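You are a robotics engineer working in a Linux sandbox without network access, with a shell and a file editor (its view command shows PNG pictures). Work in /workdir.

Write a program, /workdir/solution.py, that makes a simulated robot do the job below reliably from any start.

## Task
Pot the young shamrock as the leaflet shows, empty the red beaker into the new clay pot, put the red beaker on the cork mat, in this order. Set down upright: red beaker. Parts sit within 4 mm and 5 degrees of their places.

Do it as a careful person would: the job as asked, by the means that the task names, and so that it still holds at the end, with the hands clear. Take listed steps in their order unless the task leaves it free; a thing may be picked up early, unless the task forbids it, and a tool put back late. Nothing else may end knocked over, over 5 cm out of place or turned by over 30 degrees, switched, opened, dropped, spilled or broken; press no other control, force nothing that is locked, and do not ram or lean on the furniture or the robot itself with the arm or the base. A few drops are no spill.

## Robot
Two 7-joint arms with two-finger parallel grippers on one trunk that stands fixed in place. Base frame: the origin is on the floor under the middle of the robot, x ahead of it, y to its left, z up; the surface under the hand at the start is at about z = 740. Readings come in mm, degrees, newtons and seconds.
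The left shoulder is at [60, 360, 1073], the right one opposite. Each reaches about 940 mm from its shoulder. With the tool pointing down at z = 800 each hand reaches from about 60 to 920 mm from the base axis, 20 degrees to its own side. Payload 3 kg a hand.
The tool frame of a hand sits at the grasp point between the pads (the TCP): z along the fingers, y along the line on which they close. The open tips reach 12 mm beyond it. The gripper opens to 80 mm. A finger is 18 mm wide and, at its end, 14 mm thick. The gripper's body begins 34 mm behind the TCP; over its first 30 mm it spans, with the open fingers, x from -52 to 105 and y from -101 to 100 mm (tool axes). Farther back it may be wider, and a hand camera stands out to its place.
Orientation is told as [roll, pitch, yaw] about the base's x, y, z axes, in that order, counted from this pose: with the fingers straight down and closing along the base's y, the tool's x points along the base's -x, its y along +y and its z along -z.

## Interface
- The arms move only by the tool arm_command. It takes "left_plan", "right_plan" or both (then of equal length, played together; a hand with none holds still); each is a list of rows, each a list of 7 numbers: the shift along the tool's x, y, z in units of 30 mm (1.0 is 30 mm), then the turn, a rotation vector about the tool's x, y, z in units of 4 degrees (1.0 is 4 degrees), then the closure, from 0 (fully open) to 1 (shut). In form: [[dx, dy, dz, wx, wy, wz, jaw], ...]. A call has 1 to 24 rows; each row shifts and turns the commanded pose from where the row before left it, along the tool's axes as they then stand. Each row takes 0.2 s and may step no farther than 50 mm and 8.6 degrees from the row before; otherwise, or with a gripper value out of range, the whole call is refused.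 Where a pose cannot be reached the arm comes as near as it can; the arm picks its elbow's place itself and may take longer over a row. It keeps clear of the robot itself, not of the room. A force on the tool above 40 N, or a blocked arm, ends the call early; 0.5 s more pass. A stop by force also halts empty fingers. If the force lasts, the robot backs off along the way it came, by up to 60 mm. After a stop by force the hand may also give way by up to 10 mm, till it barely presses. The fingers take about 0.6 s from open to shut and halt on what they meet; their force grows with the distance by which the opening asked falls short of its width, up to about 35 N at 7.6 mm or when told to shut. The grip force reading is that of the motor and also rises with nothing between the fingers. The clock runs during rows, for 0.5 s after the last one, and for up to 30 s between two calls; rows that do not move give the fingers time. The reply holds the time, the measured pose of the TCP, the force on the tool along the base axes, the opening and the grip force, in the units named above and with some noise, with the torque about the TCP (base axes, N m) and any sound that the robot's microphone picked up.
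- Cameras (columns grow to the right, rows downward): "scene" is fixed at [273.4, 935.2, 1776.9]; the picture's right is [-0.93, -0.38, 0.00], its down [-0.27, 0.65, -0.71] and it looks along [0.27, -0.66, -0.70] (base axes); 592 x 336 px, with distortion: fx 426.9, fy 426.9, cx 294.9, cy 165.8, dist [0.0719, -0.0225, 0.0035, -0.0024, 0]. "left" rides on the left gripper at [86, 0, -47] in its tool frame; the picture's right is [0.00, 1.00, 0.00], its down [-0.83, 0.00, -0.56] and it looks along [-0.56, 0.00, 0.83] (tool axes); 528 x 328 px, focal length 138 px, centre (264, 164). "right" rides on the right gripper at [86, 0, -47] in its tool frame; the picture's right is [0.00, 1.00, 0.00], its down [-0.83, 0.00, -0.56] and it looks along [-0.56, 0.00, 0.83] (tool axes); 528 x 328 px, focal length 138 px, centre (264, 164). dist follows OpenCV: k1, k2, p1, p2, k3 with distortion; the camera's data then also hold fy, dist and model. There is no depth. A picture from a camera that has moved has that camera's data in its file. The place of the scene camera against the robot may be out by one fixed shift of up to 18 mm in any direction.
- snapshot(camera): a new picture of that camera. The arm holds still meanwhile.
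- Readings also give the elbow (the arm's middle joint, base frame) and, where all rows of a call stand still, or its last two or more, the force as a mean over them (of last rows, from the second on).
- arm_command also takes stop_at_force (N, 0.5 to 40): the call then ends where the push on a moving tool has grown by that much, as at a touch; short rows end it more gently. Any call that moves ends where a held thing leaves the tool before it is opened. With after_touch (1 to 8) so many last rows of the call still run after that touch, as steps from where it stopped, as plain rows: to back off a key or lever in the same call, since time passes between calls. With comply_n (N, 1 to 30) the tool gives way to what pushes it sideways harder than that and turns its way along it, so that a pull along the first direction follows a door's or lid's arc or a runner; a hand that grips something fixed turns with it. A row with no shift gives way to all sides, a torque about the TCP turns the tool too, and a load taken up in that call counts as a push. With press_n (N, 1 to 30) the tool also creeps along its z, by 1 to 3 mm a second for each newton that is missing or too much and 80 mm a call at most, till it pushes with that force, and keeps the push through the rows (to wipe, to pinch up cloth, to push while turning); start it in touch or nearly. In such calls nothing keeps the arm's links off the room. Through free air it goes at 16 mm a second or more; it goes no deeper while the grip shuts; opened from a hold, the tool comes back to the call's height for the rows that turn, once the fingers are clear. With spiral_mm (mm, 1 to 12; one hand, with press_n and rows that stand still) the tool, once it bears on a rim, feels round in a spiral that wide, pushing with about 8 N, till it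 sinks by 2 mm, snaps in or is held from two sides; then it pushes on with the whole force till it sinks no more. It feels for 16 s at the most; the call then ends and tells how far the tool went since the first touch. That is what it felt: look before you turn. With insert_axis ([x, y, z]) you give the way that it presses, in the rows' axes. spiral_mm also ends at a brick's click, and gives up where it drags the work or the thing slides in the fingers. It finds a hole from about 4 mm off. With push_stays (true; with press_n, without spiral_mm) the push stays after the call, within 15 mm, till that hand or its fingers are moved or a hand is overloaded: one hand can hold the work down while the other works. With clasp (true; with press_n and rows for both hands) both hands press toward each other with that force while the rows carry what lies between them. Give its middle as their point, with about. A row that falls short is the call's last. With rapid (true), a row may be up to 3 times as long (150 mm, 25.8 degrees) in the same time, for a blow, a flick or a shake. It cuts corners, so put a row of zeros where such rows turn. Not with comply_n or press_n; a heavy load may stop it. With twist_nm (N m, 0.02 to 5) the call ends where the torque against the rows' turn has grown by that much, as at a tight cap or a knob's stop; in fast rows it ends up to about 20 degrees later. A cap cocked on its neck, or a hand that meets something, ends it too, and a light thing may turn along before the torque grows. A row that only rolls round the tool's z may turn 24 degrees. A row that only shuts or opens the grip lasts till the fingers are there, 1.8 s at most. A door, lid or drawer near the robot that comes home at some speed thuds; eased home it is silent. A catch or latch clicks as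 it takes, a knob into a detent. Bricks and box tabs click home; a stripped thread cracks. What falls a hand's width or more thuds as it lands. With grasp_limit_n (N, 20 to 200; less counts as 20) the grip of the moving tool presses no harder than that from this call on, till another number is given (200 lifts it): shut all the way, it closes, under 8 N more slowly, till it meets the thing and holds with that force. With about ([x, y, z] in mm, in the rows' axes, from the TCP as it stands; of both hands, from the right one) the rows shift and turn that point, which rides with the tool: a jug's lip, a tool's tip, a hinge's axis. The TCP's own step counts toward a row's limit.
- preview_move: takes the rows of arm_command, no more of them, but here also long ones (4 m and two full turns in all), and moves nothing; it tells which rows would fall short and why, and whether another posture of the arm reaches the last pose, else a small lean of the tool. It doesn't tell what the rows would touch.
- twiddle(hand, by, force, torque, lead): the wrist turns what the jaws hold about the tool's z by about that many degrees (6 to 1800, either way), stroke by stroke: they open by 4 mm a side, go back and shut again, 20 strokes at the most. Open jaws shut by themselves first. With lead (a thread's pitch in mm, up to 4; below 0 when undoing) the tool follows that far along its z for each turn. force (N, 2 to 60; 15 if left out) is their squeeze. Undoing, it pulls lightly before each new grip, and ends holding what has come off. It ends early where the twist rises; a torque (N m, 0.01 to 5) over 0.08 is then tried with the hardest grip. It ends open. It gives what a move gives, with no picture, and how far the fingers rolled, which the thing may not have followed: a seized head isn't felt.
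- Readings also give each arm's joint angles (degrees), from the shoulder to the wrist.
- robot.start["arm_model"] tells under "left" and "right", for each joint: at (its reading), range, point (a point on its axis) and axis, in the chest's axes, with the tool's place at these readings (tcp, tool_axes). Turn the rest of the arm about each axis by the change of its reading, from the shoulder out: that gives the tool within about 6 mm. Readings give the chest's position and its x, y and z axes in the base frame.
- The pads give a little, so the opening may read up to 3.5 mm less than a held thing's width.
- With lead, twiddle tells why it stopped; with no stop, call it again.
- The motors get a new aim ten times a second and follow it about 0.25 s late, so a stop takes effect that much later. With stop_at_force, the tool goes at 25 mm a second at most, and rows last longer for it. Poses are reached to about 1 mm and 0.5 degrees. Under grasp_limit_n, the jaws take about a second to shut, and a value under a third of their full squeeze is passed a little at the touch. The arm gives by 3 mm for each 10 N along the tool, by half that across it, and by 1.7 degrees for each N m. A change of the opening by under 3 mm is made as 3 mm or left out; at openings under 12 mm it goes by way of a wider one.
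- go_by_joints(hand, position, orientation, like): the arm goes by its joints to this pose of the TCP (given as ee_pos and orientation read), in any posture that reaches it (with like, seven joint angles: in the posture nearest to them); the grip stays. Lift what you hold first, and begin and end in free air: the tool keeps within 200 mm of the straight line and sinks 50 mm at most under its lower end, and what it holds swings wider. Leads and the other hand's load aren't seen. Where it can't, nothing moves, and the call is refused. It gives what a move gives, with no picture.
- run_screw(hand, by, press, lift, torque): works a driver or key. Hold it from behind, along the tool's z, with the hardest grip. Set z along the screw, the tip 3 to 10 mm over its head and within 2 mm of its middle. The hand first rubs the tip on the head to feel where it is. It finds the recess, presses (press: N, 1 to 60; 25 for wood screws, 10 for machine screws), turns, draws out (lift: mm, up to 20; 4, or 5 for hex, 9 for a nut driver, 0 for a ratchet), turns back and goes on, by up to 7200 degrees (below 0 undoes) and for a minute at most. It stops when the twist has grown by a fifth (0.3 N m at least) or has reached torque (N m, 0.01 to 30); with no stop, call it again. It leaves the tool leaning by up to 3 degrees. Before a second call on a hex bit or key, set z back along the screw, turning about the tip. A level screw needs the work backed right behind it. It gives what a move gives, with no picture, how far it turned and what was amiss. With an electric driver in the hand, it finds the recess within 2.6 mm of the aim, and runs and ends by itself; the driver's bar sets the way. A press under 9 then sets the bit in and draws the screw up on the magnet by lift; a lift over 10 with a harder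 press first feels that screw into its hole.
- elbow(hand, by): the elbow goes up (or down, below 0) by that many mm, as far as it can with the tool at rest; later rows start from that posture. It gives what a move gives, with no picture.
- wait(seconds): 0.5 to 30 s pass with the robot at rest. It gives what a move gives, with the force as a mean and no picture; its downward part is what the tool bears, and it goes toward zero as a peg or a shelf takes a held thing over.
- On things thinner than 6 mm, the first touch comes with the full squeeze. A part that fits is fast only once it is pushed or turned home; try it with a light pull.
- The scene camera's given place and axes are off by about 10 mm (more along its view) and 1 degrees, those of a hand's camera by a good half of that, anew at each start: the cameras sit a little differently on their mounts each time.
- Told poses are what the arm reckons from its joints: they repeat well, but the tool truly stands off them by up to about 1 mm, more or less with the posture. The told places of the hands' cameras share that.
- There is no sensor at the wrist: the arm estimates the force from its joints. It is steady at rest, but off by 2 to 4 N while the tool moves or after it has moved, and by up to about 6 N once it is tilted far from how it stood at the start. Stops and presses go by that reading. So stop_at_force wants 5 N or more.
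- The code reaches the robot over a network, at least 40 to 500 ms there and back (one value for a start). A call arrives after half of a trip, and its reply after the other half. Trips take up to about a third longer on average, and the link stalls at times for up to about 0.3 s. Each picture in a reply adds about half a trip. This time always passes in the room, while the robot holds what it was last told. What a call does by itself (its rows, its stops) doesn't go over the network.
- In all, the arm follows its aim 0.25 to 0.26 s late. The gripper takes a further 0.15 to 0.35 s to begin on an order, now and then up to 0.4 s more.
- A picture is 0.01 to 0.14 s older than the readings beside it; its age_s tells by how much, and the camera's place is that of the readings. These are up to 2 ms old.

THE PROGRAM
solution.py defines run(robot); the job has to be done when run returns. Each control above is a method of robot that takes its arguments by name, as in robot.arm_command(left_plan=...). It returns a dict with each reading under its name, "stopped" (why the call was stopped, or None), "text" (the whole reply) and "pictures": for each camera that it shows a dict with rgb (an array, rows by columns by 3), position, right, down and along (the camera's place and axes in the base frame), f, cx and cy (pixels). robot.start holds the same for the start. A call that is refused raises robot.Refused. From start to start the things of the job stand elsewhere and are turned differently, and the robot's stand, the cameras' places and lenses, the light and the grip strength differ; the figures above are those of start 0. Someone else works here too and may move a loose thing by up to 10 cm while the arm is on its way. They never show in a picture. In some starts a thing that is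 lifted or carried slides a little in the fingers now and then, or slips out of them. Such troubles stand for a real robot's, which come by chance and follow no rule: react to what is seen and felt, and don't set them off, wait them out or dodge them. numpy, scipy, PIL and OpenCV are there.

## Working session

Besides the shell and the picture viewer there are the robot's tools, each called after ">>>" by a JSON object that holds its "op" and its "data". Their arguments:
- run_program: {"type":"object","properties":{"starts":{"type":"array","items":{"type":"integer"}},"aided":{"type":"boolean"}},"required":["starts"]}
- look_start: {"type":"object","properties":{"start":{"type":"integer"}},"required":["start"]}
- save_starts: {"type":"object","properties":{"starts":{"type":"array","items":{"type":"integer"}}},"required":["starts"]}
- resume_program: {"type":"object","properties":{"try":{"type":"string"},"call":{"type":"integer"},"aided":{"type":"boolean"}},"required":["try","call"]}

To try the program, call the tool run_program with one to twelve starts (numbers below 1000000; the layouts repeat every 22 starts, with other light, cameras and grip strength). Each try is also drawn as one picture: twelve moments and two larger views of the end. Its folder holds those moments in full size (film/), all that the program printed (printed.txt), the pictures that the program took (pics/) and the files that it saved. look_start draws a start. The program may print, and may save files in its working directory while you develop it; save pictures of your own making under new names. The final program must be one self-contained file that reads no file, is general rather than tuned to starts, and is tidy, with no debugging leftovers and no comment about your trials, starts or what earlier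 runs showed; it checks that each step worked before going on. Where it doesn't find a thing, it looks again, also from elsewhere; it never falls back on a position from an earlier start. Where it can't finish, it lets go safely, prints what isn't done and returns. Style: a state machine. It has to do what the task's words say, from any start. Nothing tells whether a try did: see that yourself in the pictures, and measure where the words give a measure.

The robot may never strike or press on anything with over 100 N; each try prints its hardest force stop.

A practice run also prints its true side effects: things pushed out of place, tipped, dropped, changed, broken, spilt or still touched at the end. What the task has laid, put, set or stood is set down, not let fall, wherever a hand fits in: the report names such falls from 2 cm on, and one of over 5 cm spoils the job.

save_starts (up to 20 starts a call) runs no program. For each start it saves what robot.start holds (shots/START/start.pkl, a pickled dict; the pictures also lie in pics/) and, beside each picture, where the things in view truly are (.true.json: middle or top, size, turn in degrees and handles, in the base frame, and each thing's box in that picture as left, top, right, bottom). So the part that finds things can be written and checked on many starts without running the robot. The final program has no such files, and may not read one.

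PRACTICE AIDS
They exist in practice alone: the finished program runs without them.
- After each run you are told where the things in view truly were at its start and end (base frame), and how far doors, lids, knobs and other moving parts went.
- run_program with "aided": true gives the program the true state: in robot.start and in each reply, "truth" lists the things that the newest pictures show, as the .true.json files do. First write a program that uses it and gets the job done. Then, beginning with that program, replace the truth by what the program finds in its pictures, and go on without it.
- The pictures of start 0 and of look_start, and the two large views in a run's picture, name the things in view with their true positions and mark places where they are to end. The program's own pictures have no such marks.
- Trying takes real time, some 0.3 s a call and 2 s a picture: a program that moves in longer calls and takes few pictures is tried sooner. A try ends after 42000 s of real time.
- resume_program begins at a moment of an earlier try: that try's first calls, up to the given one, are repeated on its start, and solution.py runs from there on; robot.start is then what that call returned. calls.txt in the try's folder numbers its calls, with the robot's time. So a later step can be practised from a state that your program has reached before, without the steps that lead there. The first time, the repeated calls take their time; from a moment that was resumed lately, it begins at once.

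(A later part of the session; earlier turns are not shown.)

```bash
cd /workdir && cat src/50_job.py
```

```text
# --------------------------------------------------------------------------------------------------------- job

STEPS = ("saucer", "pot", "drainage disc", "coir disc", "shamrock", "label", "soil", "soil", "beaker")

# What each part is aimed at while it is carried. The beaker hides its goals, so it goes by the last look at them.
BEARERS = {"saucer": ["stand"], "pot": ["stand", "saucer"], "drainage disc": ["stand", "pot"],
           "coir disc": ["stand", "pot"], "shamrock": ["stand", "pot"], "label": ["stand"], "soil": [], "beaker": []}

# How far a thing may sit from its place, how near those are brought that can be corrected, and in how many tries.
TOLERANCE, NEARLY, PATIENCE = 4.0, 20.0, 6
AIMS = {"pot": 2.2, "drainage disc": 2.4, "coir disc": 2.4, "shamrock": 2.0, "label": 2.5}

# Where the left camera surveys the table from, with the hand's azimuth and lean; the right one mirrors it.
SURVEY = (((570, 330, 1080), 0, -8), ((700, 400, 1050), -80, -15), ((600, 60, 1080), -15, -15),
          ((720, -10, 1040), 75, -10), ((550, 200, 1010), -25, 12))
PARKED = (430.0, 480.0, 1120.0)
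LANDMARKS = ("saucer", "pot", "beaker", "stand", "mat")
TALL = ("saucer", "pot", "shamrock", "label", "beaker")

# The force that counts as a touch, and the darkness of soil.
TOUCH, SOIL = 7.0, 0.967


class Stuck(Exception):
    """The job cannot go on."""


class Job:
    """The state machine. Each state is a method that returns the next state."""

    def __init__(self, robot):
        self.robot, self.readings = robot, dict(robot.start)
        self.arms = [Arm(robot, side, self.readings) for side in ("left", "right")]
        self.cameras = {arm: Camera() for arm in self.arms}
        self.world, self.ground, self.doubted = World(), None, set()
        self.todo, self.flaws = list(STEPS), []
        self.tries, self.alarms, self.stumbles, self.pours = Counter(), Counter(), 0, []
        self.arm = self.name = self.transfer = self.asides = self.held = self.delivery = None

    def run(self):
        state = self.survey
        try:
            while state:
                state = state()
        except (Stuck, self.robot.Refused) as reason:
            print("Stopped:", reason)
            self.give_up()
        for arm in self.arms:
            self.park(arm)
        for line in self.flaws + [step + ": not done" for step in dict.fromkeys(self.todo)]:
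            print(line)

    # States

    def survey(self):
        """Look over the table with both hands, calibrate their cameras and find every thing."""
        views = self.sweep()
        for camera in self.cameras.values():
            camera.white = learn_white([view for view in views if view.camera is camera])
        for name in LANDMARKS:
            self.world[name] = search(name, views, self.world, margin=12)[0]
        fit(views, self.world, dict.fromkeys(LANDMARKS, RESTING), (8, 6, 4, 3, 2, 1.5), tuple(self.cameras.values()))
        missing = [name for name in [*SEARCHES, "drainage disc"] if name != "block" and not self.find(name, views)]
        for name in missing:
            self.world.pop(name, None)
        for name in missing:
            if name != "leaflet" and not self.seek(name):
                raise Stuck("cannot find the " + name)
        turns = [self.world["stand"] @ upright(yaw=yaw) for yaw in (0, 180)]
        self.world["stand"] = max(turns, key=lambda pose: darkness(views, self.world, apply(pose, SLOT[None])))
        self.ground = cv2.convexHull(np.vstack([apply(pose, SHAPES[name].skin)[:, :2]
                                                for name, pose in self.world.items()]).astype(np.float32))
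        if not self.examine("shamrock"):
            self.doubted.add("shamrock")
        return self.locate

    def locate(self):
        """Find again whatever is not where it was thought to be; what bears other things comes first."""
        for name in sorted(self.doubted, key=list(SHAPES).index):
            if not (name in DISCS and self.examine(name, "stand") or self.seek(name)):
                raise Stuck("cannot find the " + name)
        self.doubted.clear()
        return self.judge

    def judge(self):
        """A step is done when its thing has been seen in its place; one that is nearly there is tried again."""
        step, miss = self.todo[0], self.miss()
        final = miss < NEARLY and self.tries[step] >= PATIENCE
        if miss < (TOLERANCE if final else AIMS.get(step, TOLERANCE)):
            self.todo.pop(0)
        elif final:
            self.flaws.append("%s: %.0f mm off its place" % (self.todo.pop(0), miss))
        return self.choose if self.todo else None

    def choose(self):
        """Plan the next transfer: the next step itself, or one that makes room for it."""
        step = self.todo[0]
        self.tries[step] += 1
        if self.tries[step] > 2 * PATIENCE:
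            raise Stuck("too many tries at the " + step)
        name, goals = self.task()
        loose = [thing for thing in reversed(self.todo) if thing not in ("soil", "label")]
        awkward = step == "saucer" and self.tries[step] < PATIENCE and not self.workable()
        self.transfer = (awkward and plan_stand(self.arms, self.world, self.ground)
                         or plan_step(self.arms, name, goals, self.world, self.ground, loose))
        if not self.transfer:
            if self.miss() > NEARLY:
                raise Stuck("no way to handle the " + step)
            self.tries[step] = PATIENCE
            return self.judge
        self.arm, self.name = self.transfer.arm, self.transfer.name
        self.asides = None if self.transfer.goals is goals else self.transfer.goals
        self.world[self.name] = self.transfer.start
        return self.approach

    def approach(self):
        """Bring the open jaws round the thing by stages, looking at each whether it is still there."""
        arm, name, grip = self.arm, self.name, self.transfer.grip
        before, opening = backed(grip, STANDOFF), HANDLING[name].gap
        rise = max(0.0, SHAPES[name].height + 12 - apply(before, gripper_points(opening))[:, 2].min())
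        stages = densified([shifted(before, UP * rise), before, grip][int(rise < 5):], step=30)
        if not self.travel(arm, self.world[name] @ stages[0], self.transfer.joints, opening):
            return self.recover
        for stage in [*stages[1:], grip]:
            view = self.look(arm)
            self.watch(view)
            if (self.doubted or not self.confirm(name, view, faint=stage is grip)
                    or not arm.follow([self.world[name] @ stage], step=10, stop_at_force=TOUCH)):
                return self.recover
        return self.grasp

    def grasp(self):
        """Close the jaws and lift; their opening and the camera tell whether the thing is held."""
        arm, handling = self.arm, HANDLING[self.name]
        arm.set_jaws(0, grasp_limit_n=handling.squeeze)
        if not handling.widths[0] < arm.opening < handling.widths[1]:
            return self.recover
        self.held, self.stumbles = inverse(arm.pose) @ self.world[self.name], 0
        if arm.follow([shifted(arm.pose, UP * 24)], step=8) and self.weigh_up(self.look(arm)):
            return self.carry
        return self.recover

    def carry(self):
        """Take the thing to just above its goal, and correct that by sight until both agree."""
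        arm, name = self.arm, self.name
        bearers = BEARERS[self.todo[0]] if self.asides is None else ["block"] * (name == "label")
        for looks in range(6):
            start = arm.pose @ self.held
            goals = self.task()[1] if self.asides is None else self.asides
            self.delivery = plan_delivery(arm, name, start, goals, self.world)
            if not self.delivery:
                return self.divert
            if not arm.follow(self.delivery.path @ inverse(self.held), step=25, turn=5):
                return self.recover
            end = self.delivery.path[-1]
            distance, angle = apart(start, shifted(end, UP * (start - end)[2, 3]))
            if looks == 5 or looks and distance < 2.5 and angle < 2:
                return self.set_down if goals.shape[1] == 1 else self.pour if name == "beaker" else self.nudge
            view = self.look(arm)
            if not self.weigh_up(view):
                return self.recover
            if not all(self.confirm(bearer, view) for bearer in bearers):
                if not self.seek(bearers[0]):
                    self.doubted.add(bearers[0])
                    return self.divert
                if "block" in bearers or name == "saucer" and not self.workable():
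                    return self.divert

    def divert(self):
        """Head for a free spot: the thing has served its turn, or its goal cannot be reached with this grip."""
        self.stumbles += 1
        if self.stumbles > 6:
            raise Stuck("nowhere to put the " + self.name)
        self.asides = self.free_places()
        return self.carry

    def nudge(self):
        """Lower the label's stem behind a disc, push, and draw back the same way."""
        arm = self.arm
        above, behind, home = np.array([self.delivery.path[-1], *self.delivery.goal]) @ inverse(self.held)
        if arm.follow([behind], step=5, stop_at_force=TOUCH):
            arm.follow([home], step=1)
            arm.follow([behind], step=2)
        self.doubted.add(self.todo[0])
        return self.divert if arm.follow([above], step=10) else self.recover

    def pour(self):
        """Tip the beaker slowly, shaking it, with its lip between the leaves and the rim, and right it again."""
        arm, tools, first = self.arm, self.delivery.goal @ inverse(self.held), len(LEAD_IN)
        halfway = self.todo[1] == "soil"
        if (arm.follow(tools[:first], step=15, turn=4) and arm.follow([tools[first]], step=5, turn=1.5)
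                and arm.follow(tools[first + 1:HALF + 1 if halfway else None], linger=3.6, shake=4.5)):
            self.robot.wait(seconds=1.0)
            self.todo.pop(0)
            self.pours.append(self.delivery.goal)
        reached = np.argmin([apart(arm.pose, tool)[1] for tool in tools])
        # The way back needs only one pass along the rim. An empty beaker takes it higher up, clear of the heap.
        swept = STAGES[reached::-1, 3] < 1
        back = tools[reached::-1][~swept | np.logical_and.accumulate(swept)]
        rise = 0 if self.todo[0] == "soil" else 40
        if arm.follow(shifted(back, UP * rise), step=10, turn=3.5) and self.weigh_up(self.look(arm)):
            return self.carry
        return self.recover

    def set_down(self):
        """Lower the thing until it rests, let go and draw back."""
        arm, name, handling = self.arm, self.name, HANDLING[self.name]
        goal = self.delivery.goal[0]
        tool = goal @ inverse(self.held)
        overshoot = 0.0 if handling.drop and self.asides is None or name == "shamrock" else 1.5
        arm.follow([shifted(tool, UP * -overshoot)], step=5, stop_at_force=TOUCH)
        if name == "label" and (arm.pose - tool)[2, 3] > 3:
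            arm.command([[0.0] * 6 + [arm.closure]], press_n=8, spiral_mm=4,
                        insert_axis=(-arm.pose[2, :3]).tolist())
        if not self.holding():
            return self.recover
        if (arm.pose - tool)[2, 3] > 4 and self.tries[self.todo[0]] < 8:
            self.tries[self.todo[0]] += 1
            arm.follow([shifted(arm.pose, UP * 20)], step=10)
            return self.carry
        level = (self.seat() if self.asides is None else self.asides[0, 0])[2, 3]
        self.world[name] = upright(*place_of(goal)[:2], level, yaw_of(goal))
        self.release()
        return self.check

    def check(self):
        """Measure where the thing has come to rest. The floor of the beaker shows red if the soil is out."""
        bearers = [] if self.asides is not None else ["mat" if self.name == "beaker" else "stand"]
        views = self.examine(self.name, *bearers)
        if not views:
            self.doubted.add(self.name)
        elif self.todo == ["beaker"] and darkness(views, self.world, apply(self.world["beaker"], ring(12, 6))) > SOIL:
            if len(self.pours) < 3:
                self.todo.insert(0, "soil")
            else:
                self.flaws.append("soil: some seems to be left in the beaker")
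        return self.locate

    def recover(self):
        """A move was cut short. With the thing still in hand, find another way; else draw back and look again."""
        if self.holding():
            self.stumbles += 1
            if self.stumbles < 6:
                return self.carry if self.stumbles < 3 else self.divert
        self.let_go()
        self.doubted.add(self.name)
        return self.locate

    # What the states share: goals

    def seat(self):
        """The place of the thing of the present step; the stack is kept to the middle of what bears it."""
        step = self.todo[0]
        if step not in SEATS:
            return shifted(self.world["mat"], UP * SHAPES["mat"].height)
        seat = self.world["stand"] @ SEATS[step]
        below = [] if step == "label" else STEPS[step != "pot":STEPS.index(step)]
        centres = [place_of(seat)] + [place_of(self.world[part]) for part in below]
        return shifted(seat, (np.mean(centres, axis=0) - place_of(seat)) * (1, 1, 0))

    def stack(self):
        """The stand and the parts that it bears, from the bottom up."""
        return ["stand"] + [part for part, seat in SEATS.items()
                            if part in self.world and apart(self.world[part], self.world["stand"] @ seat)[0] < NEARLY]

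    def workable(self):
        return workable(self.arms, self.world, self.world["stand"])

    def miss(self):
        """How far the thing of the present step is from its place."""
        step = self.todo[0]
        return np.inf if step == "soil" else np.linalg.norm(place_of(self.world[step] - self.seat()))

    def task(self):
        """The thing to take in hand for the present step, and its goals."""
        step = self.todo[0]
        if step == "soil":
            return "beaker", pourings(self.world, *self.pours[-1:])
        if step in DISCS and self.miss() < NEARLY:
            return "label", nudgings(step, self.world[step], self.seat())
        return step, seatings(step, self.seat())

    def free_places(self):
        """The goals of putting the held thing aside; the label stands only in its block."""
        if self.name == "label":
            return placings("label", shifted(self.world["block"], UP * LABEL_RISE))
        world = self.world.moved(self.name, self.arm.pose @ self.held)
        return np.concatenate([spins(frame(spot))[:, None]
                               for spot in spread_spots([self.arm], self.name, world, self.ground, False)])

    # Looking

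    def look(self, arm):
        picture = self.robot.snapshot(camera=arm.side)["pictures"][arm.side]
        load = World({self.name: arm.pose @ self.held} if self.held is not None and arm is self.arm else {})
        return View(picture, self.cameras[arm], arm.pose, arm.opening, load)

    def sweep(self):
        """Pictures of the whole table."""
        views = []
        for arm in self.arms:
            for eye, azimuth, lean in SURVEY:
                axes = leaning(azimuth * arm.outward, lean)
                tool = frame(np.multiply(eye, (1, arm.outward, 1)) - axes @ LENS, axes)
                self.travel(arm, tool, arm.chain.solve(tool[None])[0][0])
                views.append(self.look(arm))
        return views

    def look_from(self, eye, target):
        """A picture from a given place, as a list that is empty if no hand gets there."""
        for arm in sorted(self.arms, key=lambda arm: (arm is not self.arm, -arm.outward * target[1])):
            choice = plan_view(arm, eye, target, self.world)
            if choice and self.travel(arm, *choice):
                return [self.look(arm)]
        return []

    def find(self, name, views, region=TABLE_REGION, base=TABLE):
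        """Search the views for a thing that stands at some height. True if it is found."""
        if name == "drainage disc":
            result = fit_holes(views, region, base)
            found = result.support > 0.65
        else:
            pose, score = search(name, views, self.world, LEAFLET_REGION if name == "leaflet" else region, base)
            pose = shifted(pose, UP * LABEL_RISE * (name == "label" and base == TABLE))
            result = fit(views, self.world.moved(name, pose), {name: RESTING})[name]
            found = score > 0.3 and (result.support > SURE or name in ("shamrock", "leaflet"))
        if found:
            self.note(name, result.pose)
        return found

    def note(self, name, pose):
        """Enter a thing's new pose, and take along what it bears or belongs to."""
        if name in ("stand", "block") and name in self.world:
            pose = pose @ upright(yaw=180 * (abs(wrapped(yaw_of(pose) - yaw_of(self.world[name]))) > 90))
        if name in ROUND and name in self.world:
            pose = upright(*place_of(pose), yaw_of(self.world[name]))
        if name in self.world and "stand" in self.world and name in (stack := self.stack()):
            change = pose @ inverse(self.world[name])
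            self.world.update({part: change @ self.world[part] for part in stack[stack.index(name):]})
        if name == "label" and (name not in self.world or apart(self.world[name], self.world["block"])[0] < 10):
            self.world["block"] = shifted(pose, UP * -LABEL_RISE)
        self.world[name] = pose

    def confirm(self, name, view, faint=False):
        """False if a view shows that a thing is not where it is thought to be; else its pose is refined."""
        result = measure(name, view, self.world.without(*view.load))
        if result.count < FEW or name == "shamrock" and result.pose[2, 3] > TABLE + 20:
            return True
        near = np.linalg.norm(place_of(result.pose - self.world[name])) < 7
        if near and result.support > (0.7 if name == "stand" else SURE):
            # Seen at a slant, holes tell too little of their distance to go by.
            self.note(name, self.world[name] if name == "drainage disc" else result.pose)
            return True
        return near and faint and result.support > GONE or not self.alarm(name)

    def alarm(self, name):
        """Whether to heed a view that misses a thing: one found again and again in one step is just hard to see."""
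        self.alarms[self.todo[0], name] += 1
        return self.alarms[self.todo[0], name] <= 2

    def watch(self, view):
        """Doubt the tall things on the table that a view shows to be gone."""
        for name in set(TALL) - set(self.stack()) - {self.name}:
            if np.linalg.norm(place_of(self.world[name]) - view.eye) < 400:
                result = fit_leaves(view, self.world) if name == "shamrock" else measure(name, view, self.world)
                if result.count >= FEW and result.support < GONE and self.alarm(name):
                    self.doubted.add(name)

    def examine(self, name, *bearers):
        """Measure a thing, and those that bear it, from close above; the list of views is empty if it is not there."""
        foot = place_of(self.world[name])
        eye = foot + UP * (FOLIAGE_EYE if name == "shamrock" else SHAPES[name].height + 190)
        for view in self.look_from(eye - 130 * self.world[name][:3, 1] * (name == "label"), foot):
            self.watch(view)
            self.doubted.update(bearer for bearer in bearers if not self.confirm(bearer, view))
            result = (fit_foliage(view, self.world[name]) if name == "shamrock"
                      else measure(name, view, self.world, RESTING))
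            if result.support > SURE:
                self.note(name, result.pose)
                return [view]
        return []

    def seek(self, name):
        """Look for a thing round its last place, then all over the table. True if it is found."""
        def found(views, region, base=TABLE):
            return views and self.find(name, views, region, base) and (name != "shamrock" or self.examine(name))

        if name in self.world:
            views = []
            for side in (1, -1):
                views += self.look_round(place_of(self.world[name]), side)
                result = measure(name, views[-1], self.world) if views and name != "shamrock" else None
                if result and result.count >= FEW and result.support > 0.75:
                    # A glance past a load is too coarse for small corrections.
                    if self.held is None or np.linalg.norm(place_of(result.pose - self.world[name])) > 5:
                        self.note(name, result.pose)
                    return True
            last = self.world[name]
            if (last[2, 3] > TABLE + 3 and found(views, surroundings(last, 140), last[2, 3])
                    or found(views, surroundings(last, 240))):
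                return True
        return self.held is None and found(self.sweep(), TABLE_REGION)

    def look_round(self, target, side):
        """A picture of a place from one side, as a list that is empty if no hand gets there."""
        if self.held is None:
            return self.look_from(target + (-130, 70 * side, 320), target)
        arm = self.arm
        delivery = plan_peek(arm, self.name, arm.pose @ self.held, target, side, self.world)
        return [self.look(arm)] if delivery and arm.follow(delivery.path @ inverse(self.held)) else []

    def weigh_up(self, view):
        """Measure how the thing sits in the hand. False if it is not there."""
        name, handling = self.name, HANDLING[self.name]
        if not self.holding():
            return False
        # The shamrock hangs loosely, and stands up on its foot again when it is let go.
        pivot = view.load[name] if name == "shamrock" else view.tool
        result = measure(name, view, view.load, handling.play, pivot)
        if result.support > SURE:
            standing = upright(*place_of(result.pose), yaw_of(view.load[name]))
            self.held = inverse(view.tool) @ (standing if name == "shamrock" else result.pose)
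        return True

    # Moving

    def travel(self, arm, tool, joints, opening=80):
        """Take an empty hand to a pose, straight if that is free and else from above. True if it got there."""
        for other in self.arms:
            if other is not arm:
                self.park(other)
        self.arm, arm.closure = arm, 1 - opening / 80
        way = densified([arm.pose, tool])
        posture = passable(arm, arm.joints, way, self.world)
        if (posture is None or posture_change(posture, joints) > 0.8
                or self.world.clearance(way, gripper_points(80), 40.0).min() < 25):
            high = aloft(tool)
            arm.follow([aloft(arm.pose)])
            posture = passable(arm, joints, [tool, high], World())
            if posture is None or not arm.swing(high, posture):
                return False
            return arm.follow([shifted(tool, UP * min(90, (high - tool)[2, 3]))]) and arm.follow(
                [tool], step=8, stop_at_force=TOUCH)
        return arm.follow([tool], step=45, turn=8)

    def park(self, arm):
        tool = frame(np.multiply(PARKED, (1, arm.outward, 1)), POINTING_DOWN)
        if apart(arm.pose, tool)[0] > 20:
            arm.follow([aloft(arm.pose)])
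            arm.swing(tool, arm.chain.solve(tool[None])[0][0])

    def release(self):
        """Open the jaws and draw back."""
        for opening in HANDLING[self.name].release if self.arm.closure == 1 else ():
            self.arm.set_jaws(opening)
        self.held = None
        self.arm.follow([backed(self.arm.pose, STANDOFF)], step=10)

    def let_go(self):
        """Lower whatever is still held until it rests, open the jaws and draw back."""
        if self.held is not None:
            load = self.arm.pose @ self.held
            self.world[self.name] = self.world.settled(self.name, load)
            if self.holding():
                self.arm.follow([shifted(self.arm.pose, UP * (self.world[self.name] - load)[2, 3])], step=5,
                                stop_at_force=TOUCH)
        self.release()

    def holding(self):
        return (self.held is not None and not self.arm.slipped
                and self.arm.opening > HANDLING[self.name].widths[0] - 2)

    def give_up(self):
        """Put whatever is still held down on a free spot."""
        if self.holding():
            load = self.arm.pose @ self.held
            delivery = plan_delivery(self.arm, self.name, load, self.free_places(), self.world)
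            if delivery:
                self.arm.follow(delivery.path @ inverse(self.held))
            self.let_go()


def run(robot):
    Job(robot).run()
```

```bash
cd /workdir && cat src/debug_tail.py 2>/dev/null || cat debug_tail.py; cat build.sh; cat show.py; cat /tmp/x_n.py; ls runs | tail -8
```

```text
import pickle as _pk, traceback as _tb, time as _time
_NAMES={'wooden pot stand':'stand','yellow name label':'label','glazed saucer':'saucer','new clay pot':'pot','drainage disc':'drainage disc','coir disc':'coir disc','young shamrock':'shamrock','red beaker':'beaker','cork mat':'mat','little label block':'block','leaflet':'leaflet'}
class _Spy:
    def __init__(s,r):
        s.r=r; s.start=r.start; s.Refused=r.Refused; s.T={}; s.U={}; s.t=0; s.job=None; s.f=open('log.txt','w'); s.n=0; s.views=0; s.take(r.start,'start',{})
    def log(s,*a): print('%5.1f #%d'%(s.t,s.n),*a,file=s.f,flush=True)
    def take(s,rep,what,kw):
        s.t=rep.get('time_s',s.t); j=s.job
        if rep.get('stopped'): s.log('   STOP',what,str(rep['stopped'])[:90])
        txt=rep.get('text','')
        for line in txt.split('\n'):
            if any(w in line.lower() for w in ('sound','heard','short','spiral','felt')): s.log('   TEXT',line[:5],line[line.find('can:')+4:][:110] if 'can:' in line else line[:160],np.round(rep.get(j.arm.side+'_joint angles',0)) if j and j.arm else '')
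        for t in rep.get('truth') or []:
            k=_NAMES.get(t['name'])
            if 'tuft' in t['name']: s.U[t['name'][:3]]=t
            if not k or 'centre' not in t: continue
            o=s.T.get(k); s.T[k]=t
            if o and j and not (j.name==k and j.arm and j.arm.closure==1):
                d=np.subtract(t['centre'],o['centre'])
                if np.linalg.norm(d[:2])>2.5: s.log('   MOVED',k,o['centre'],d,'yaw',t['yaw']-o['yaw'],'tilt',t['tilt'],what,'tcp',np.round(place_of(j.arm.pose)-o['centre']) if j.arm else '', '->',np.round(np.subtract(rep.get(j.arm.side+'_ee_pos',(0,0,0)),o['centre'])) if j.arm else '')
    def __getattr__(s,n):
        f=getattr(s.r,n)
        def g(**k):
            s.n+=1
            try: rep=f(**k)
            except s.Refused as e: s.log('   REFUSED',n,str(e)[:150]); raise
            s.take(rep,n,k); return rep
        return g
    def err(s,k,P):
        t=s.T.get(k)
        if not t or P is None: return '?'
        h={'shamrock':23,'leaflet':0}.get(k,SHAPES[k].height/2); d=apply(P,UP[None]*h)[0]-t['centre']
        per={'stand':360,'mat':90,'label':360,'shamrock':360}.get(k)
        return 'e(%.1f,%.1f,%.1f'%tuple(d)+(' y%.0f'%((yaw_of(P)-t['yaw']+per/2)%per-per/2) if per else '')+(' t%.0f/%d'%(tilt_of(P),t['tilt']) if t['tilt'] or tilt_of(P)>.5 else '')+')'
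    def miss(s,k):
        if k not in s.T or 'stand' not in s.T: return ''
        b=s.T['mat' if k=='beaker' else 'stand']; t=s.T[k]; P=upright(*b['centre'][:2],740,b['yaw'])@SEATS.get(k,np.eye(4))
        return 'TRUEMISS (%.1f,%.1f) z%d tilt%d'%(*((t['centre']-place_of(P))@P[:3,:3])[:2],t['foot_top_z'][0],t['tilt'])
def run(robot):
    S=_Spy(robot); job=S.job=Job(S); G=globals(); last={}
    def wrapf(n):
        f=G[n]
        def g(*a,**k):
            r=f(*a,**k); last[n]=r; return r
        G[n]=g
    for n in ('fit','fit_foliage','search','measure','fit_holes'): wrapf(n)
    def F(k,w='measure'):
        r=last.get('fit',{}).get(k) if w=='fit' else last.get(w); return 's%.2f/%d %s'%(r.support,r.count,S.err(k,r.pose)) if r else ''
    def wrap(n,after):
        f=getattr(job,n)
        def g(*a,**k):
            t0=_time.process_time(); r=f(*a,**k); m=after(r,*a)
            if m is not None: S.log(n,m,'(%.0fs cpu)'%(_time.process_time()-t0) if n=='choose' else '')
            return r
        g.__name__=n; setattr(job,n,g)
    def looked(v,arm):
        S.views+=1
        if SAVE: _pk.dump(dict(rgb=v.rgb.astype(np.uint8),told=v.told,f=v.focal,c=v.centre,tool=v.tool,opening=v.opening,joints=arm.joints,load=dict(v.load),mount=v.camera.mount,white=v.camera.white,side=arm.side,world=dict(job.world),truth=dict(S.T)),open('v%03d.pkl'%S.views,'wb'))
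    wrap('look',looked)
    nm=lambda r:getattr(r,'__name__',r)
    wrap('survey',lambda r:' '.join(k[:4]+S.err(k,p) for k,p in job.world.items() if k!='leaflet')+' mounts %s'%[np.round(place_of(c.mount),1).tolist() for c in job.cameras.values()])
    wrap('choose',lambda r:r and '== %s: %s %s grip%d cost%.0f %s'%(job.todo[0],job.name,job.arm.side,[np.allclose(g.tool,job.transfer.grip) for g in HANDLING[job.name].grips].index(True),job.transfer.cost,'' if job.asides is None else 'ASIDE %s'%np.round(place_of(job.asides[0,0]))))
    for n in ('approach','carry','divert','pour','recover'): wrap(n,lambda r:'-> '+nm(r) if nm(r) in('recover','divert','choose') else None)
    def slid():
        t=S.T.get(job.name); n=inverse(job.transfer.grip); h={'shamrock':23}.get(job.name,SHAPES[job.name].height/2)
        return np.round(apply(inverse(job.arm.pose),np.array([t['centre']]))[0]-apply(n,UP[None]*h)[0],1) if t else ''
    wrap('grasp',lambda r:'open %.1f -> %s intool %s'%(job.arm.opening,nm(r),slid()))
    wrap('set_down',lambda r:'-> %s goal z%.0f %s'%(nm(r),job.delivery.goal[0,2,3],S.miss(job.name)))
    wrap('judge',lambda r:job.name and '%s %s todo %d %s'%(job.name,S.miss(job.name),len(job.todo),job.flaws or ''))
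    wrap('confirm',lambda r,k,v:'v%d %s %s %s'%(S.views,k,r,F(k))) 
    wrap('weigh_up',lambda r,v:'v%d %s o%.1f prior%s %s'%(S.views,r,v.opening,S.err(job.name,v.load[job.name]),F(job.name)))
    wrap('examine',lambda r,k,*a:'v%d %s %s '%(S.views,k,bool(r))+('%.2f %s'%(last['fit_foliage'].support,S.err(k,last['fit_foliage'].pose)) if k=='shamrock' and 'fit_foliage' in last else F(k)))
    wrap('find',lambda r,k,*a:None if r and job.ground is None else 'v%d %s %s %.2f %s'%(S.views,k,r,last['search'][1],F(k,'fit_holes' if k[0]=='d' else 'fit')))
    wrap('seek',lambda r,k:'v%d %s %s %s'%(S.views,k,bool(r),S.err(k,job.world.get(k))))
    wrap('watch',lambda r,v:'v%d doubted %s'%(S.views,job.doubted) if job.doubted else None)
    wrap('travel',lambda r,*a:None if r else 'FAILED')
    pour=job.pour
    def poured():
        G_=pourings(job.world); k_=np.abs(G_-job.delivery.goal)[:,:,:2].sum(axis=(1,2,3)).argmin(); R=apply(job.delivery.goal[-1],ring(29,140)); az=bearing(R[R[:,2].argmin()]-place_of(job.world['pot'])); S.log('POUR',POURS[k_],'az %.0f plant-rel %.0f'%(az,(az-S.T['shamrock']['yaw'])%360),S.err('pot',job.world['pot']),S.err('beaker',job.arm.pose@job.held),S.miss('shamrock')); return pour()
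    job.pour=poured
    nud=job.nudge
    def nudged():
        k=job.todo[0]; a=S.miss(k); g=job.delivery.goal; r=nud(); S.log('NUDGE',k,a,'>',S.miss(k),'way %.1f az %.0f'%(apart(*g)[0],bearing(place_of(g[1]-g[0]))-S.T['stand']['yaw']),nm(r),S.miss('pot')); return r
    job.nudge=nudged
    rel=job.release
    def release():
        k=job.name
        if not job.holding() or not job.delivery: return rel()
        cen=lambda:np.array(S.T[k]['centre'],float)
        g=place_of(job.delivery.goal[0])+UP*{'shamrock':23}.get(k,SHAPES[k].height/2); a=cen(); t=S.T[k]['tilt']; o=job.arm.opening; P=job.arm.pose; rel(); b=cen()
        y=unit((job.delivery.goal[0] if k in DISCS else P)[:3,1]*(1,1,0))*(-1 if k in DISCS else 1); ax=np.column_stack([np.cross(UP,y),y,UP])
        S.log('REL',k[:4],'g%d'%[np.allclose(x.tool,job.transfer.grip) for x in HANDLING[k].grips].index(True),'o%.1f t%d'%(o,t),*np.round((a-g)@ax,1),'>',*np.round((b-g)@ax,1))
    job.release=release
    HOOK(job,S)
    try: job.run()
    except Exception: S.log(_tb.format_exc()); print(_tb.format_exc()[-300:])
    if not job.todo and AFTER:
        pot=place_of(job.world['pot'])
        for d in ((0,0,290),(-110,-90,250),(-110,90,250)): job.look_from(pot+d,pot+UP*40)
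        job.park(job.arm)
    S.log('END todo',job.todo,job.flaws,' '.join(k[:4]+' '+S.miss(k)[9:] for k in list(SEATS)+['beaker']))
SAVE=AFTER=True
def HOOK(job,S): pass
#!/bin/bash
# build.sh [debug [extra tail]]
cd /workdir; cat src/*.py > solution.py
[ -n "$1" ] && cat debug_tail.py >> solution.py
[ -n "$2" ] && cat "$2" >> solution.py
python3 -m py_compile solution.py && wc -l solution.py
# show.py run  v1:name[,name] v2:... -> tmp/a.png
import sys,glob,pickle; sys.path.insert(0,'/workdir')
for m in sorted(glob.glob('/workdir/src/*.py')): exec(open(m).read())
from tools import up,save,sheet
def vload(run,i):
    d=pickle.load(open(sorted(glob.glob('/workdir/runs/%s*/v%03d.pkl'%(run,int(i))),key=len)[0],'rb')); c=Camera(); c.mount=d['mount']; c.white=d['white']
    T=d['told']; v=View(dict(rgb=d['rgb'],position=T[:3,3],right=T[:3,0],down=T[:3,1],along=T[:3,2],f=d['f'],cx=d['c'][0]+.5,cy=d['c'][1]+.5),c,d['tool'],d['opening'],World(d['load']))
    v.world=World(d['world']); v.world.update(v.load); v.truth=d['truth']; v.side=d['side']; return v
def overlay(v,W,names,k=2,crop=None):
    im=up(np.clip((v.rgb/255)**.75*255,0,255).astype(np.uint8),k).copy(); allu=[]
    for n in names:
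        X,u,N=v.outline(n,W[n],W if n not in v.load else v.load); s,ok=v.edges(n,u,N,1.5); allu.append(v.project(apply(W[n],SHAPES[n].skin)))
        for p,o,t in zip(u,ok,s): cv2.circle(im,tuple(np.rint((p+.5)*k-.5).astype(int).tolist()),0 if k<3 else 1,(0,255,0) if o and abs(t)<.9 else (255,0,255),-1)
    if crop and allu:
        c=np.clip(np.median(allu[0],axis=0),crop,(528-crop,328-crop)).astype(int); im=im[(c[1]-crop)*k:(c[1]+crop)*k,(c[0]-crop)*k:(c[0]+crop)*k]
    return np.ascontiguousarray(im[::-1,::-1])
ALIAS={k[:4]:k for k in SHAPES}
if __name__=='__main__':
    ims=[]; k=1; crop=None; cols=3
    for a in sys.argv[1:]:
        if a.startswith('k='): k=int(a[2:])
        elif a.startswith('crop='): crop=int(a[5:])
        elif a.startswith('cols='): cols=int(a[5:])
        elif '_' in a: run=a
        else:
            i,_,n=a.partition(':'); v=vload(run,i); ims.append(overlay(v,v.world,[ALIAS[x] for x in n.split(',') if x],k,crop))
    save('/workdir/tmp/a.png',sheet(ims,min(cols,len(ims))))

AIMS.update({'drainage disc':1.0,'coir disc':1.0}); AFTER=False
def HOOK(job,S):
    j=job.judge; n=Counter()
    def judge():
        k=job.todo[0]
        if k in DISCS and job.miss()<20:
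            n[k]+=1; S.log('SEEN',k,'%.1f'%job.miss(),S.miss(k),S.miss('pot'))
            if n[k]>1: job.tries[k]=PATIENCE
        r=j()
        return None if job.todo[0]=='shamrock' else r
    job.judge=judge
102_start8
103_start8
104_start8
105_start300
106_start0
106_start2
106_start6
106_start7
```

```bash
cd /workdir && for s in 6 7; do echo == $s; grep -vE "^ +(cmd|snap)" runs/106_start$s/log.txt | tail -70 | cut -c1-200; done
```

```text
== 6
 86.5 #48 judge stand TRUEMISS (0.0,0.0) z740 tilt0 todo 9  
 86.5 #48 choose == saucer: saucer right grip0 cost6  (5s cpu)
 94.5 #50 confirm v20 saucer True s0.92/226 e(-0.4,0.1,0.1) 
 96.2 #52 confirm v21 saucer True s0.97/222 e(-0.2,0.1,0.1) 
 98.0 #54 confirm v22 saucer True s0.85/209 e(-0.7,0.4,0.1) 
101.8 #58 weigh_up v23 True o5.1 priore(-1.0,0.7,2.1 t0/2) s0.84/188 e(0.3,0.4,-0.4 t3/2) 
101.8 #58 grasp open 5.1 -> carry intool [-0.8 -2.6  1.9] 
105.2 #60 weigh_up v24 True o4.8 priore(1.0,-0.6,7.1 t0/4) s0.83/187 e(0.1,-1.2,0.0 t5/4) 
105.2 #60 confirm v24 stand True s0.99/155 e(-0.6,-0.4,0.1 y0) 
106.6 #62 weigh_up v25 True o4.8 priore(-0.3,-1.2,-0.1 t0/1) s0.85/188 e(-0.5,-1.2,0.2 t0/1) 
106.6 #62 confirm v25 stand True s1.00/169 e(-0.7,-0.4,0.1 y0) 
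113.2 #66 REL sauc g0 o4.8 t2 -0.4 0.9 -1.1 > 0.4 2.9 -13.1
113.2 #66 set_down -> check goal z760 TRUEMISS (1.5,-1.5) z746 tilt0 
123.9 #71 confirm v26 stand True s1.00/202 e(0.5,-0.2,0.1 y0) 
123.9 #71 examine v26 saucer True s1.00/250 e(0.3,-0.0,-0.9) 
123.9 #71 judge saucer TRUEMISS (1.5,-1.5) z746 tilt0 todo 8  
123.9 #71 choose == pot: pot left grip0 cost2  (0s cpu)
133.4 #75 confirm v27 pot True s0.99/242 e(-1.0,0.5,-0.3) 
135.9 #77 confirm v28 pot True s0.92/241 e(-1.0,0.5,-0.3) 
137.6 #79 confirm v29 pot True s0.80/246 e(-1.3,0.7,-0.3) 
141.6 #83 weigh_up v30 True o6.8 priore(-1.0,1.7,-0.4) s0.91/223 e(-0.3,-0.2,-0.3) 
141.6 #83 grasp open 6.8 -> carry intool [-2.8 -0.5  0.2] 
144.6 #85 weigh_up v31 True o6.8 priore(0.1,0.3,-0.4 t0/1) s0.90/222 e(-0.2,0.1,-0.2 t0/1) 
144.6 #85 confirm v31 stand True s0.99/174 e(0.7,0.1,0.1 y0) 
144.6 #85 confirm v31 saucer True s1.00/124 e(-0.4,0.3,-0.9) 
151.7 #89 REL pot g0 o6.8 t0 -0.3 0.7 0.8 > -0.3 0.7 0.8
151.7 #89 set_down -> check goal z752 TRUEMISS (0.3,-0.7) z752 tilt0 
154.7 #91 confirm v32 stand True s0.99/159 e(0.4,0.1,0.1 y0) 
154.7 #91 examine v32 pot True s0.87/219 e(0.1,0.8,-0.8) 
154.7 #91 judge pot TRUEMISS (0.3,-0.7) z752 tilt0 todo 7  
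154.7 #91 choose == drainage disc: drainage disc right grip1 cost6  (5s cpu)
173.0 #98 confirm v33 drainage disc True s0.89/3600 e(0.0,-0.9,-0.5) 
174.9 #100 confirm v34 drainage disc True s0.85/3600 e(0.1,-0.4,-0.5) 
176.6 #102 confirm v35 drainage disc True s0.84/3600 e(0.3,-0.4,-0.5) 
181.0 #106 weigh_up v36 True o53.7 priore(-0.9,-0.4,-0.5) s0.98/114 e(-0.8,-0.8,0.3) 
181.0 #106 grasp open 53.7 -> carry intool [-1.2 -0.  -0.4] 
184.2 #108 weigh_up v37 True o53.7 priore(-1.4,-0.5,-0.5 t9/9) s0.98/115 e(-1.5,-0.7,-0.2 t9/9) 
184.2 #108 confirm v37 stand True s1.00/166 e(-0.5,-1.1,0.1 y0) 
184.2 #108 confirm v37 pot True s0.97/175 e(-1.0,-0.8,-0.8) 
193.8 #113 REL drai g1 o53.7 t9 -0.7 -0.8 -1.5 > -2.0 -0.2 -29.5
193.8 #113 set_down -> check goal z789 TRUEMISS (-0.8,0.1) z759 tilt0 
203.5 #118 confirm v38 stand True s0.97/79 e(0.6,-1.2,0.1 y0) 
203.5 #118 examine v38 drainage disc True s0.81/3600 e(0.7,-1.0,-0.5) 
203.5 #118 SEEN drainage disc 1.4 TRUEMISS (-0.8,0.1) z759 tilt0 TRUEMISS (0.3,-0.7) z752 tilt0
203.5 #118 judge drainage disc TRUEMISS (-0.8,0.1) z759 tilt0 todo 7  
203.5 #118 choose == drainage disc: label right grip8 cost9  (0s cpu)
214.1 #123 confirm v39 label True s1.00/81 e(-1.3,-1.0,-0.3 y-0) 
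215.8 #125 confirm v40 label True s1.00/98 e(-1.1,-1.2,-0.3 y-0) 
217.5 #127 confirm v41 label True s1.00/120 e(-1.0,-1.0,-0.3 y-0) 
221.8 #131 weigh_up v42 True o55.1 priore(-1.3,-0.8,-0.5 y-0) s0.99/99 e(-0.8,-0.6,-0.8 y-0 t1/0) 
221.8 #131 grasp open 55.1 -> carry intool [-0.7  0.4 -0.7] 
226.7 #133 weigh_up v43 True o55.1 priore(-0.3,-0.3,-0.5 y-0 t28/26) s1.00/98 e(0.2,-0.6,-0.3 y-0 t29/26) 
226.7 #133 confirm v43 stand True s1.00/172 e(-0.3,-0.7,0.1 y0) 
226.7 #133 confirm v43 pot True s0.99/217 e(-0.9,-0.0,-0.8) 
228.1 #135 weigh_up v44 True o55.1 priore(1.6,0.1,2.4 y0 t28/23) s1.00/99 e(-0.1,0.6,0.9 y0 t25/23) 
228.1 #135 confirm v44 stand True s1.00/170 e(-0.3,-0.5,0.1 y0) 
228.1 #135 confirm v44 pot True s0.96/215 e(-0.9,0.0,-0.8) 
229.5 #137 weigh_up v45 True o55.1 priore(-0.8,-0.1,0.1 y-0 t28/26) s1.00/99 e(-0.6,-0.3,0.1 y-0 t28/26) 
229.5 #137 confirm v45 stand True s1.00/172 e(-0.4,-0.4,0.1 y0) 
229.5 #137 confirm v45 pot True s1.00/215 e(-1.0,0.1,-0.8) 
241.4 #142 NUDGE drainage disc TRUEMISS (-0.8,0.1) z759 tilt0 > TRUEMISS (1.3,-0.5) z759 tilt0 way 2.3 az -11 divert TRUEMISS (0.3,-0.7) z752 tilt0
241.4 #142 carry -> divert 
241.4 #142 carry -> divert 
241.4 #142 carry -> divert 
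241.4 #142 carry -> divert 
241.4 #142 carry -> divert 
241.4 #142 carry -> divert 
250.0 #145    MOVED label [760.0, -94.0, 773.0] [ 3. -2.  0.] yaw 0.0 tilt 90 arm_command tcp [-10.   5.  32.] -> [-11.   5.  75.]
250.0 #145    MOVED drainage disc [738.0, -84.0, 765.0] [ 2. -2.  0.] yaw 0.0 tilt 0 arm_command tcp [12. -5. 40.] -> [11. -5. 83.]
254.8 #147 END todo ['drainage disc', 'coir disc', 'shamrock', 'label', 'soil', 'soil', 'beaker'] [] sauc (1.5,-1.5) z746 tilt0 pot (-2.0,0.9) z752 tilt0 drai (-1.0,1.1) z759 tilt0 coir (16.3,-453.8) 
== 7
144.6 #62 set_down -> check goal z740 TRUEMISS (-242.9,-131.3) z740 tilt0 
146.4 #64 examine v23 pot True s0.85/242 e(-0.4,-0.3,-0.3) 
146.4 #64 judge pot TRUEMISS (-242.9,-131.3) z740 tilt0 todo 9  
146.4 #64 choose == saucer: saucer left grip1 cost6  (5s cpu)
155.8 #66 confirm v24 saucer True s0.97/226 e(-0.8,-0.7,0.1) 
157.9 #68 confirm v25 saucer True s1.00/222 e(-1.0,-0.4,0.1) 
160.0 #70 confirm v26 saucer True s0.93/214 e(-0.9,-0.7,0.1) 
164.7 #74 weigh_up v27 True o6.5 priore(0.2,-0.0,1.1 t1/3) s0.87/193 e(-1.3,0.3,-0.4 t3/3) 
164.7 #74 grasp open 6.5 -> carry intool [-0.1  0.9  1.9] 
170.1 #76 weigh_up v28 True o6.5 priore(-0.5,0.7,-0.1) s0.96/193 e(-0.7,0.7,-0.2) 
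170.1 #76 confirm v28 stand True s1.00/118 e(-0.8,0.8,0.1 y-0) 
177.6 #80 REL sauc g1 o6.5 t0 -0.8 -0.3 -0.1 > 0.2 -0.5 -13.1
177.6 #80 set_down -> check goal z760 TRUEMISS (-1.1,-0.7) z746 tilt0 
181.2 #82 confirm v29 stand True s0.99/233 e(-0.7,0.0,0.1 y-0) 
181.2 #82 examine v29 saucer True s1.00/248 e(0.1,-0.4,-0.9) 
181.2 #82 judge saucer TRUEMISS (-1.1,-0.7) z746 tilt0 todo 8  
181.2 #82 choose == pot: pot right grip1 cost2  (0s cpu)
192.7 #86 confirm v30 pot True s0.99/240 e(-0.9,-0.6,-0.3) 
194.8 #88 confirm v31 pot True s0.94/239 e(-1.0,-0.8,-0.3) 
196.9 #90 confirm v32 pot True s0.87/245 e(-0.9,-0.9,-0.3) 
202.3 #94 weigh_up v33 True o7.2 priore(-1.0,1.6,-0.3) s0.92/223 e(-0.7,0.6,-0.4 t1/0) 
202.3 #94 grasp open 7.2 -> carry intool [ 2.5  0.1 -0.2] 
206.2 #96 weigh_up v34 True o7.2 priore(0.1,0.0,-0.5 t0/1) s0.90/223 e(-0.5,-0.2,-0.5 t0/1) 
206.2 #96 confirm v34 stand True s1.00/174 e(-1.2,-0.4,0.1 y-0) 
206.2 #96 confirm v34 saucer True s1.00/120 e(-0.6,-0.7,-0.9) 
215.0 #100 REL pot g1 o7.2 t0 -0.0 -1.0 0.8 > -0.0 -1.0 0.8
215.0 #100 set_down -> check goal z752 TRUEMISS (-0.2,-0.9) z752 tilt0 
217.8 #102 confirm v35 stand True s1.00/156 e(-0.5,-0.0,0.1 y-0) 
217.8 #102 examine v35 pot True s0.97/220 e(-1.3,-0.7,-0.8) 
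217.8 #102 judge pot TRUEMISS (-0.2,-0.9) z752 tilt0 todo 7  
217.8 #102 choose == drainage disc: drainage disc left grip1 cost7  (5s cpu)
231.6 #106 confirm v36 drainage disc True s0.87/3600 e(-0.6,0.1,-0.5) 
233.8 #108 confirm v37 drainage disc True s0.86/3600 e(-0.4,0.1,-0.5) 
236.0 #110 confirm v38 drainage disc True s0.79/3600 e(-0.5,0.1,-0.5) 
241.8 #114 weigh_up v39 True o53.2 priore(-0.3,-0.3,0.1) s1.00/116 e(-1.1,0.3,0.6) 
241.8 #114 grasp open 53.2 -> carry intool [-0.6  0.3  0.3] 
245.7 #116 weigh_up v40 True o53.2 priore(-1.6,0.0,-0.3 t9/9) s0.99/115 e(-1.8,0.1,-0.1 t9/9) 
245.7 #116 confirm v40 stand True s1.00/131 e(-0.9,0.7,0.1 y-0) 
245.7 #116 confirm v40 pot True s1.00/175 e(-1.0,0.3,-0.8) 
253.2 #119    MOVED drainage disc [780.0, 35.0, 794.0] [  3.   0. -29.] yaw 2.0 tilt 0 arm_command tcp [-1.  0. 12.] -> [-1.  0. 12.]
256.5 #121 REL drai g1 o53.2 t9 -1.0 -0.2 -0.5 > -3.7 1.0 -29.5
256.5 #121 set_down -> check goal z789 TRUEMISS (0.2,2.1) z759 tilt0 
268.0 #126 confirm v41 stand True s0.99/81 e(-0.1,0.6,0.1 y-0) 
268.0 #126 examine v41 drainage disc True s0.87/3600 e(-0.0,-0.0,-0.5) 
268.0 #126 SEEN drainage disc 2.7 TRUEMISS (0.2,2.1) z759 tilt0 TRUEMISS (-0.2,-0.9) z752 tilt0
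268.0 #126 judge drainage disc TRUEMISS (0.2,2.1) z759 tilt0 todo 7  
268.0 #126 choose == drainage disc: label left grip5 cost11  (0s cpu)
281.1 #131 confirm v42 label True s0.87/103 e(-0.5,0.3,-0.3 y-0) 
283.3 #133 confirm v43 label True s0.82/121 e(-0.3,0.2,-0.3 y-0) 
285.8 #135 confirm v44 label True s1.00/141 e(-0.1,0.0,-0.3 y-0) 
290.9 #139 weigh_up v45 True o55.1 priore(-1.5,-0.1,0.0 y-0) s0.95/136 e(-0.9,-0.2,-0.5 y-0 t1/0) 
290.9 #139 grasp open 55.1 -> carry intool [-1.3  0.  -0.2] 
301.7 #142 weigh_up v46 True o55.1 priore(0.3,0.3,-0.3 y0 t28/29) s0.93/136 e(0.5,0.2,-1.0 y0 t27/29) 
301.7 #142 confirm v46 stand True s1.00/125 e(0.2,0.0,0.1 y-0) 
301.7 #142 confirm v46 pot True s0.98/192 e(0.8,-0.6,-0.8) 
314.0 #147 NUDGE drainage disc TRUEMISS (0.2,2.1) z759 tilt0 > TRUEMISS (0.2,2.1) z759 tilt0 way 4.1 az 254 divert TRUEMISS (-0.2,-0.9) z752 tilt0
314.0 #147 carry -> divert 
314.0 #147 carry -> divert 
314.0 #147 carry -> divert 
314.0 #147 carry -> divert 
314.0 #147 carry -> divert 
314.0 #147 carry -> divert 
319.3 #148    STOP arm_command stopped in row 19 (left hand): the force on the tool changed by as much as was asked; the 
322.8 #150    MOVED label [807.0, 30.0, 776.0] [-5.  1. 43.] yaw 0.0 tilt 49 arm_command tcp [-12.   2.  30.] -> [-20.   4.  74.]
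322.8 #150    MOVED pot [780.0, 35.0, 795.0] [-7.  1. 40.] yaw 0.0 tilt 6 arm_command tcp [15. -3. 11.] -> [ 7. -1. 55.]
322.8 #150    MOVED drainage disc [782.0, 35.0, 765.0] [-3.  0. 41.] yaw 0.0 tilt 6 arm_command tcp [13. -3. 41.] -> [ 5. -1. 85.]
329.0 #152    MOVED label [801.0, 31.0, 963.0] [-380.  450.  123.] yaw -171.0 tilt 39 go_by_joints tcp [-14.   2.  30.] -> [-371.  449.  157.]
329.0 #152    MOVED pot [773.0, 35.0, 979.0] [-326.  445.  128.] yaw -171.0 tilt 4 go_by_joints tcp [14. -2. 14.] -> [-343.  445.  141.]
329.0 #152    MOVED drainage disc [778.0, 35.0, 949.0] [-331.  445.  128.] yaw -171.0 tilt 4 go_by_joints tcp [ 9. -2. 44.] -> [-348.  445.  171.]
329.0 #152 END todo ['drainage disc', 'coir disc', 'shamrock', 'label', 'soil', 'soil', 'beaker'] [] sauc (-1.1,-0.7) z746 tilt0 pot (-482.4,-277.2) z1058 tilt4 drai (-482.4,-277.2) z1069 tilt4 coir (
```

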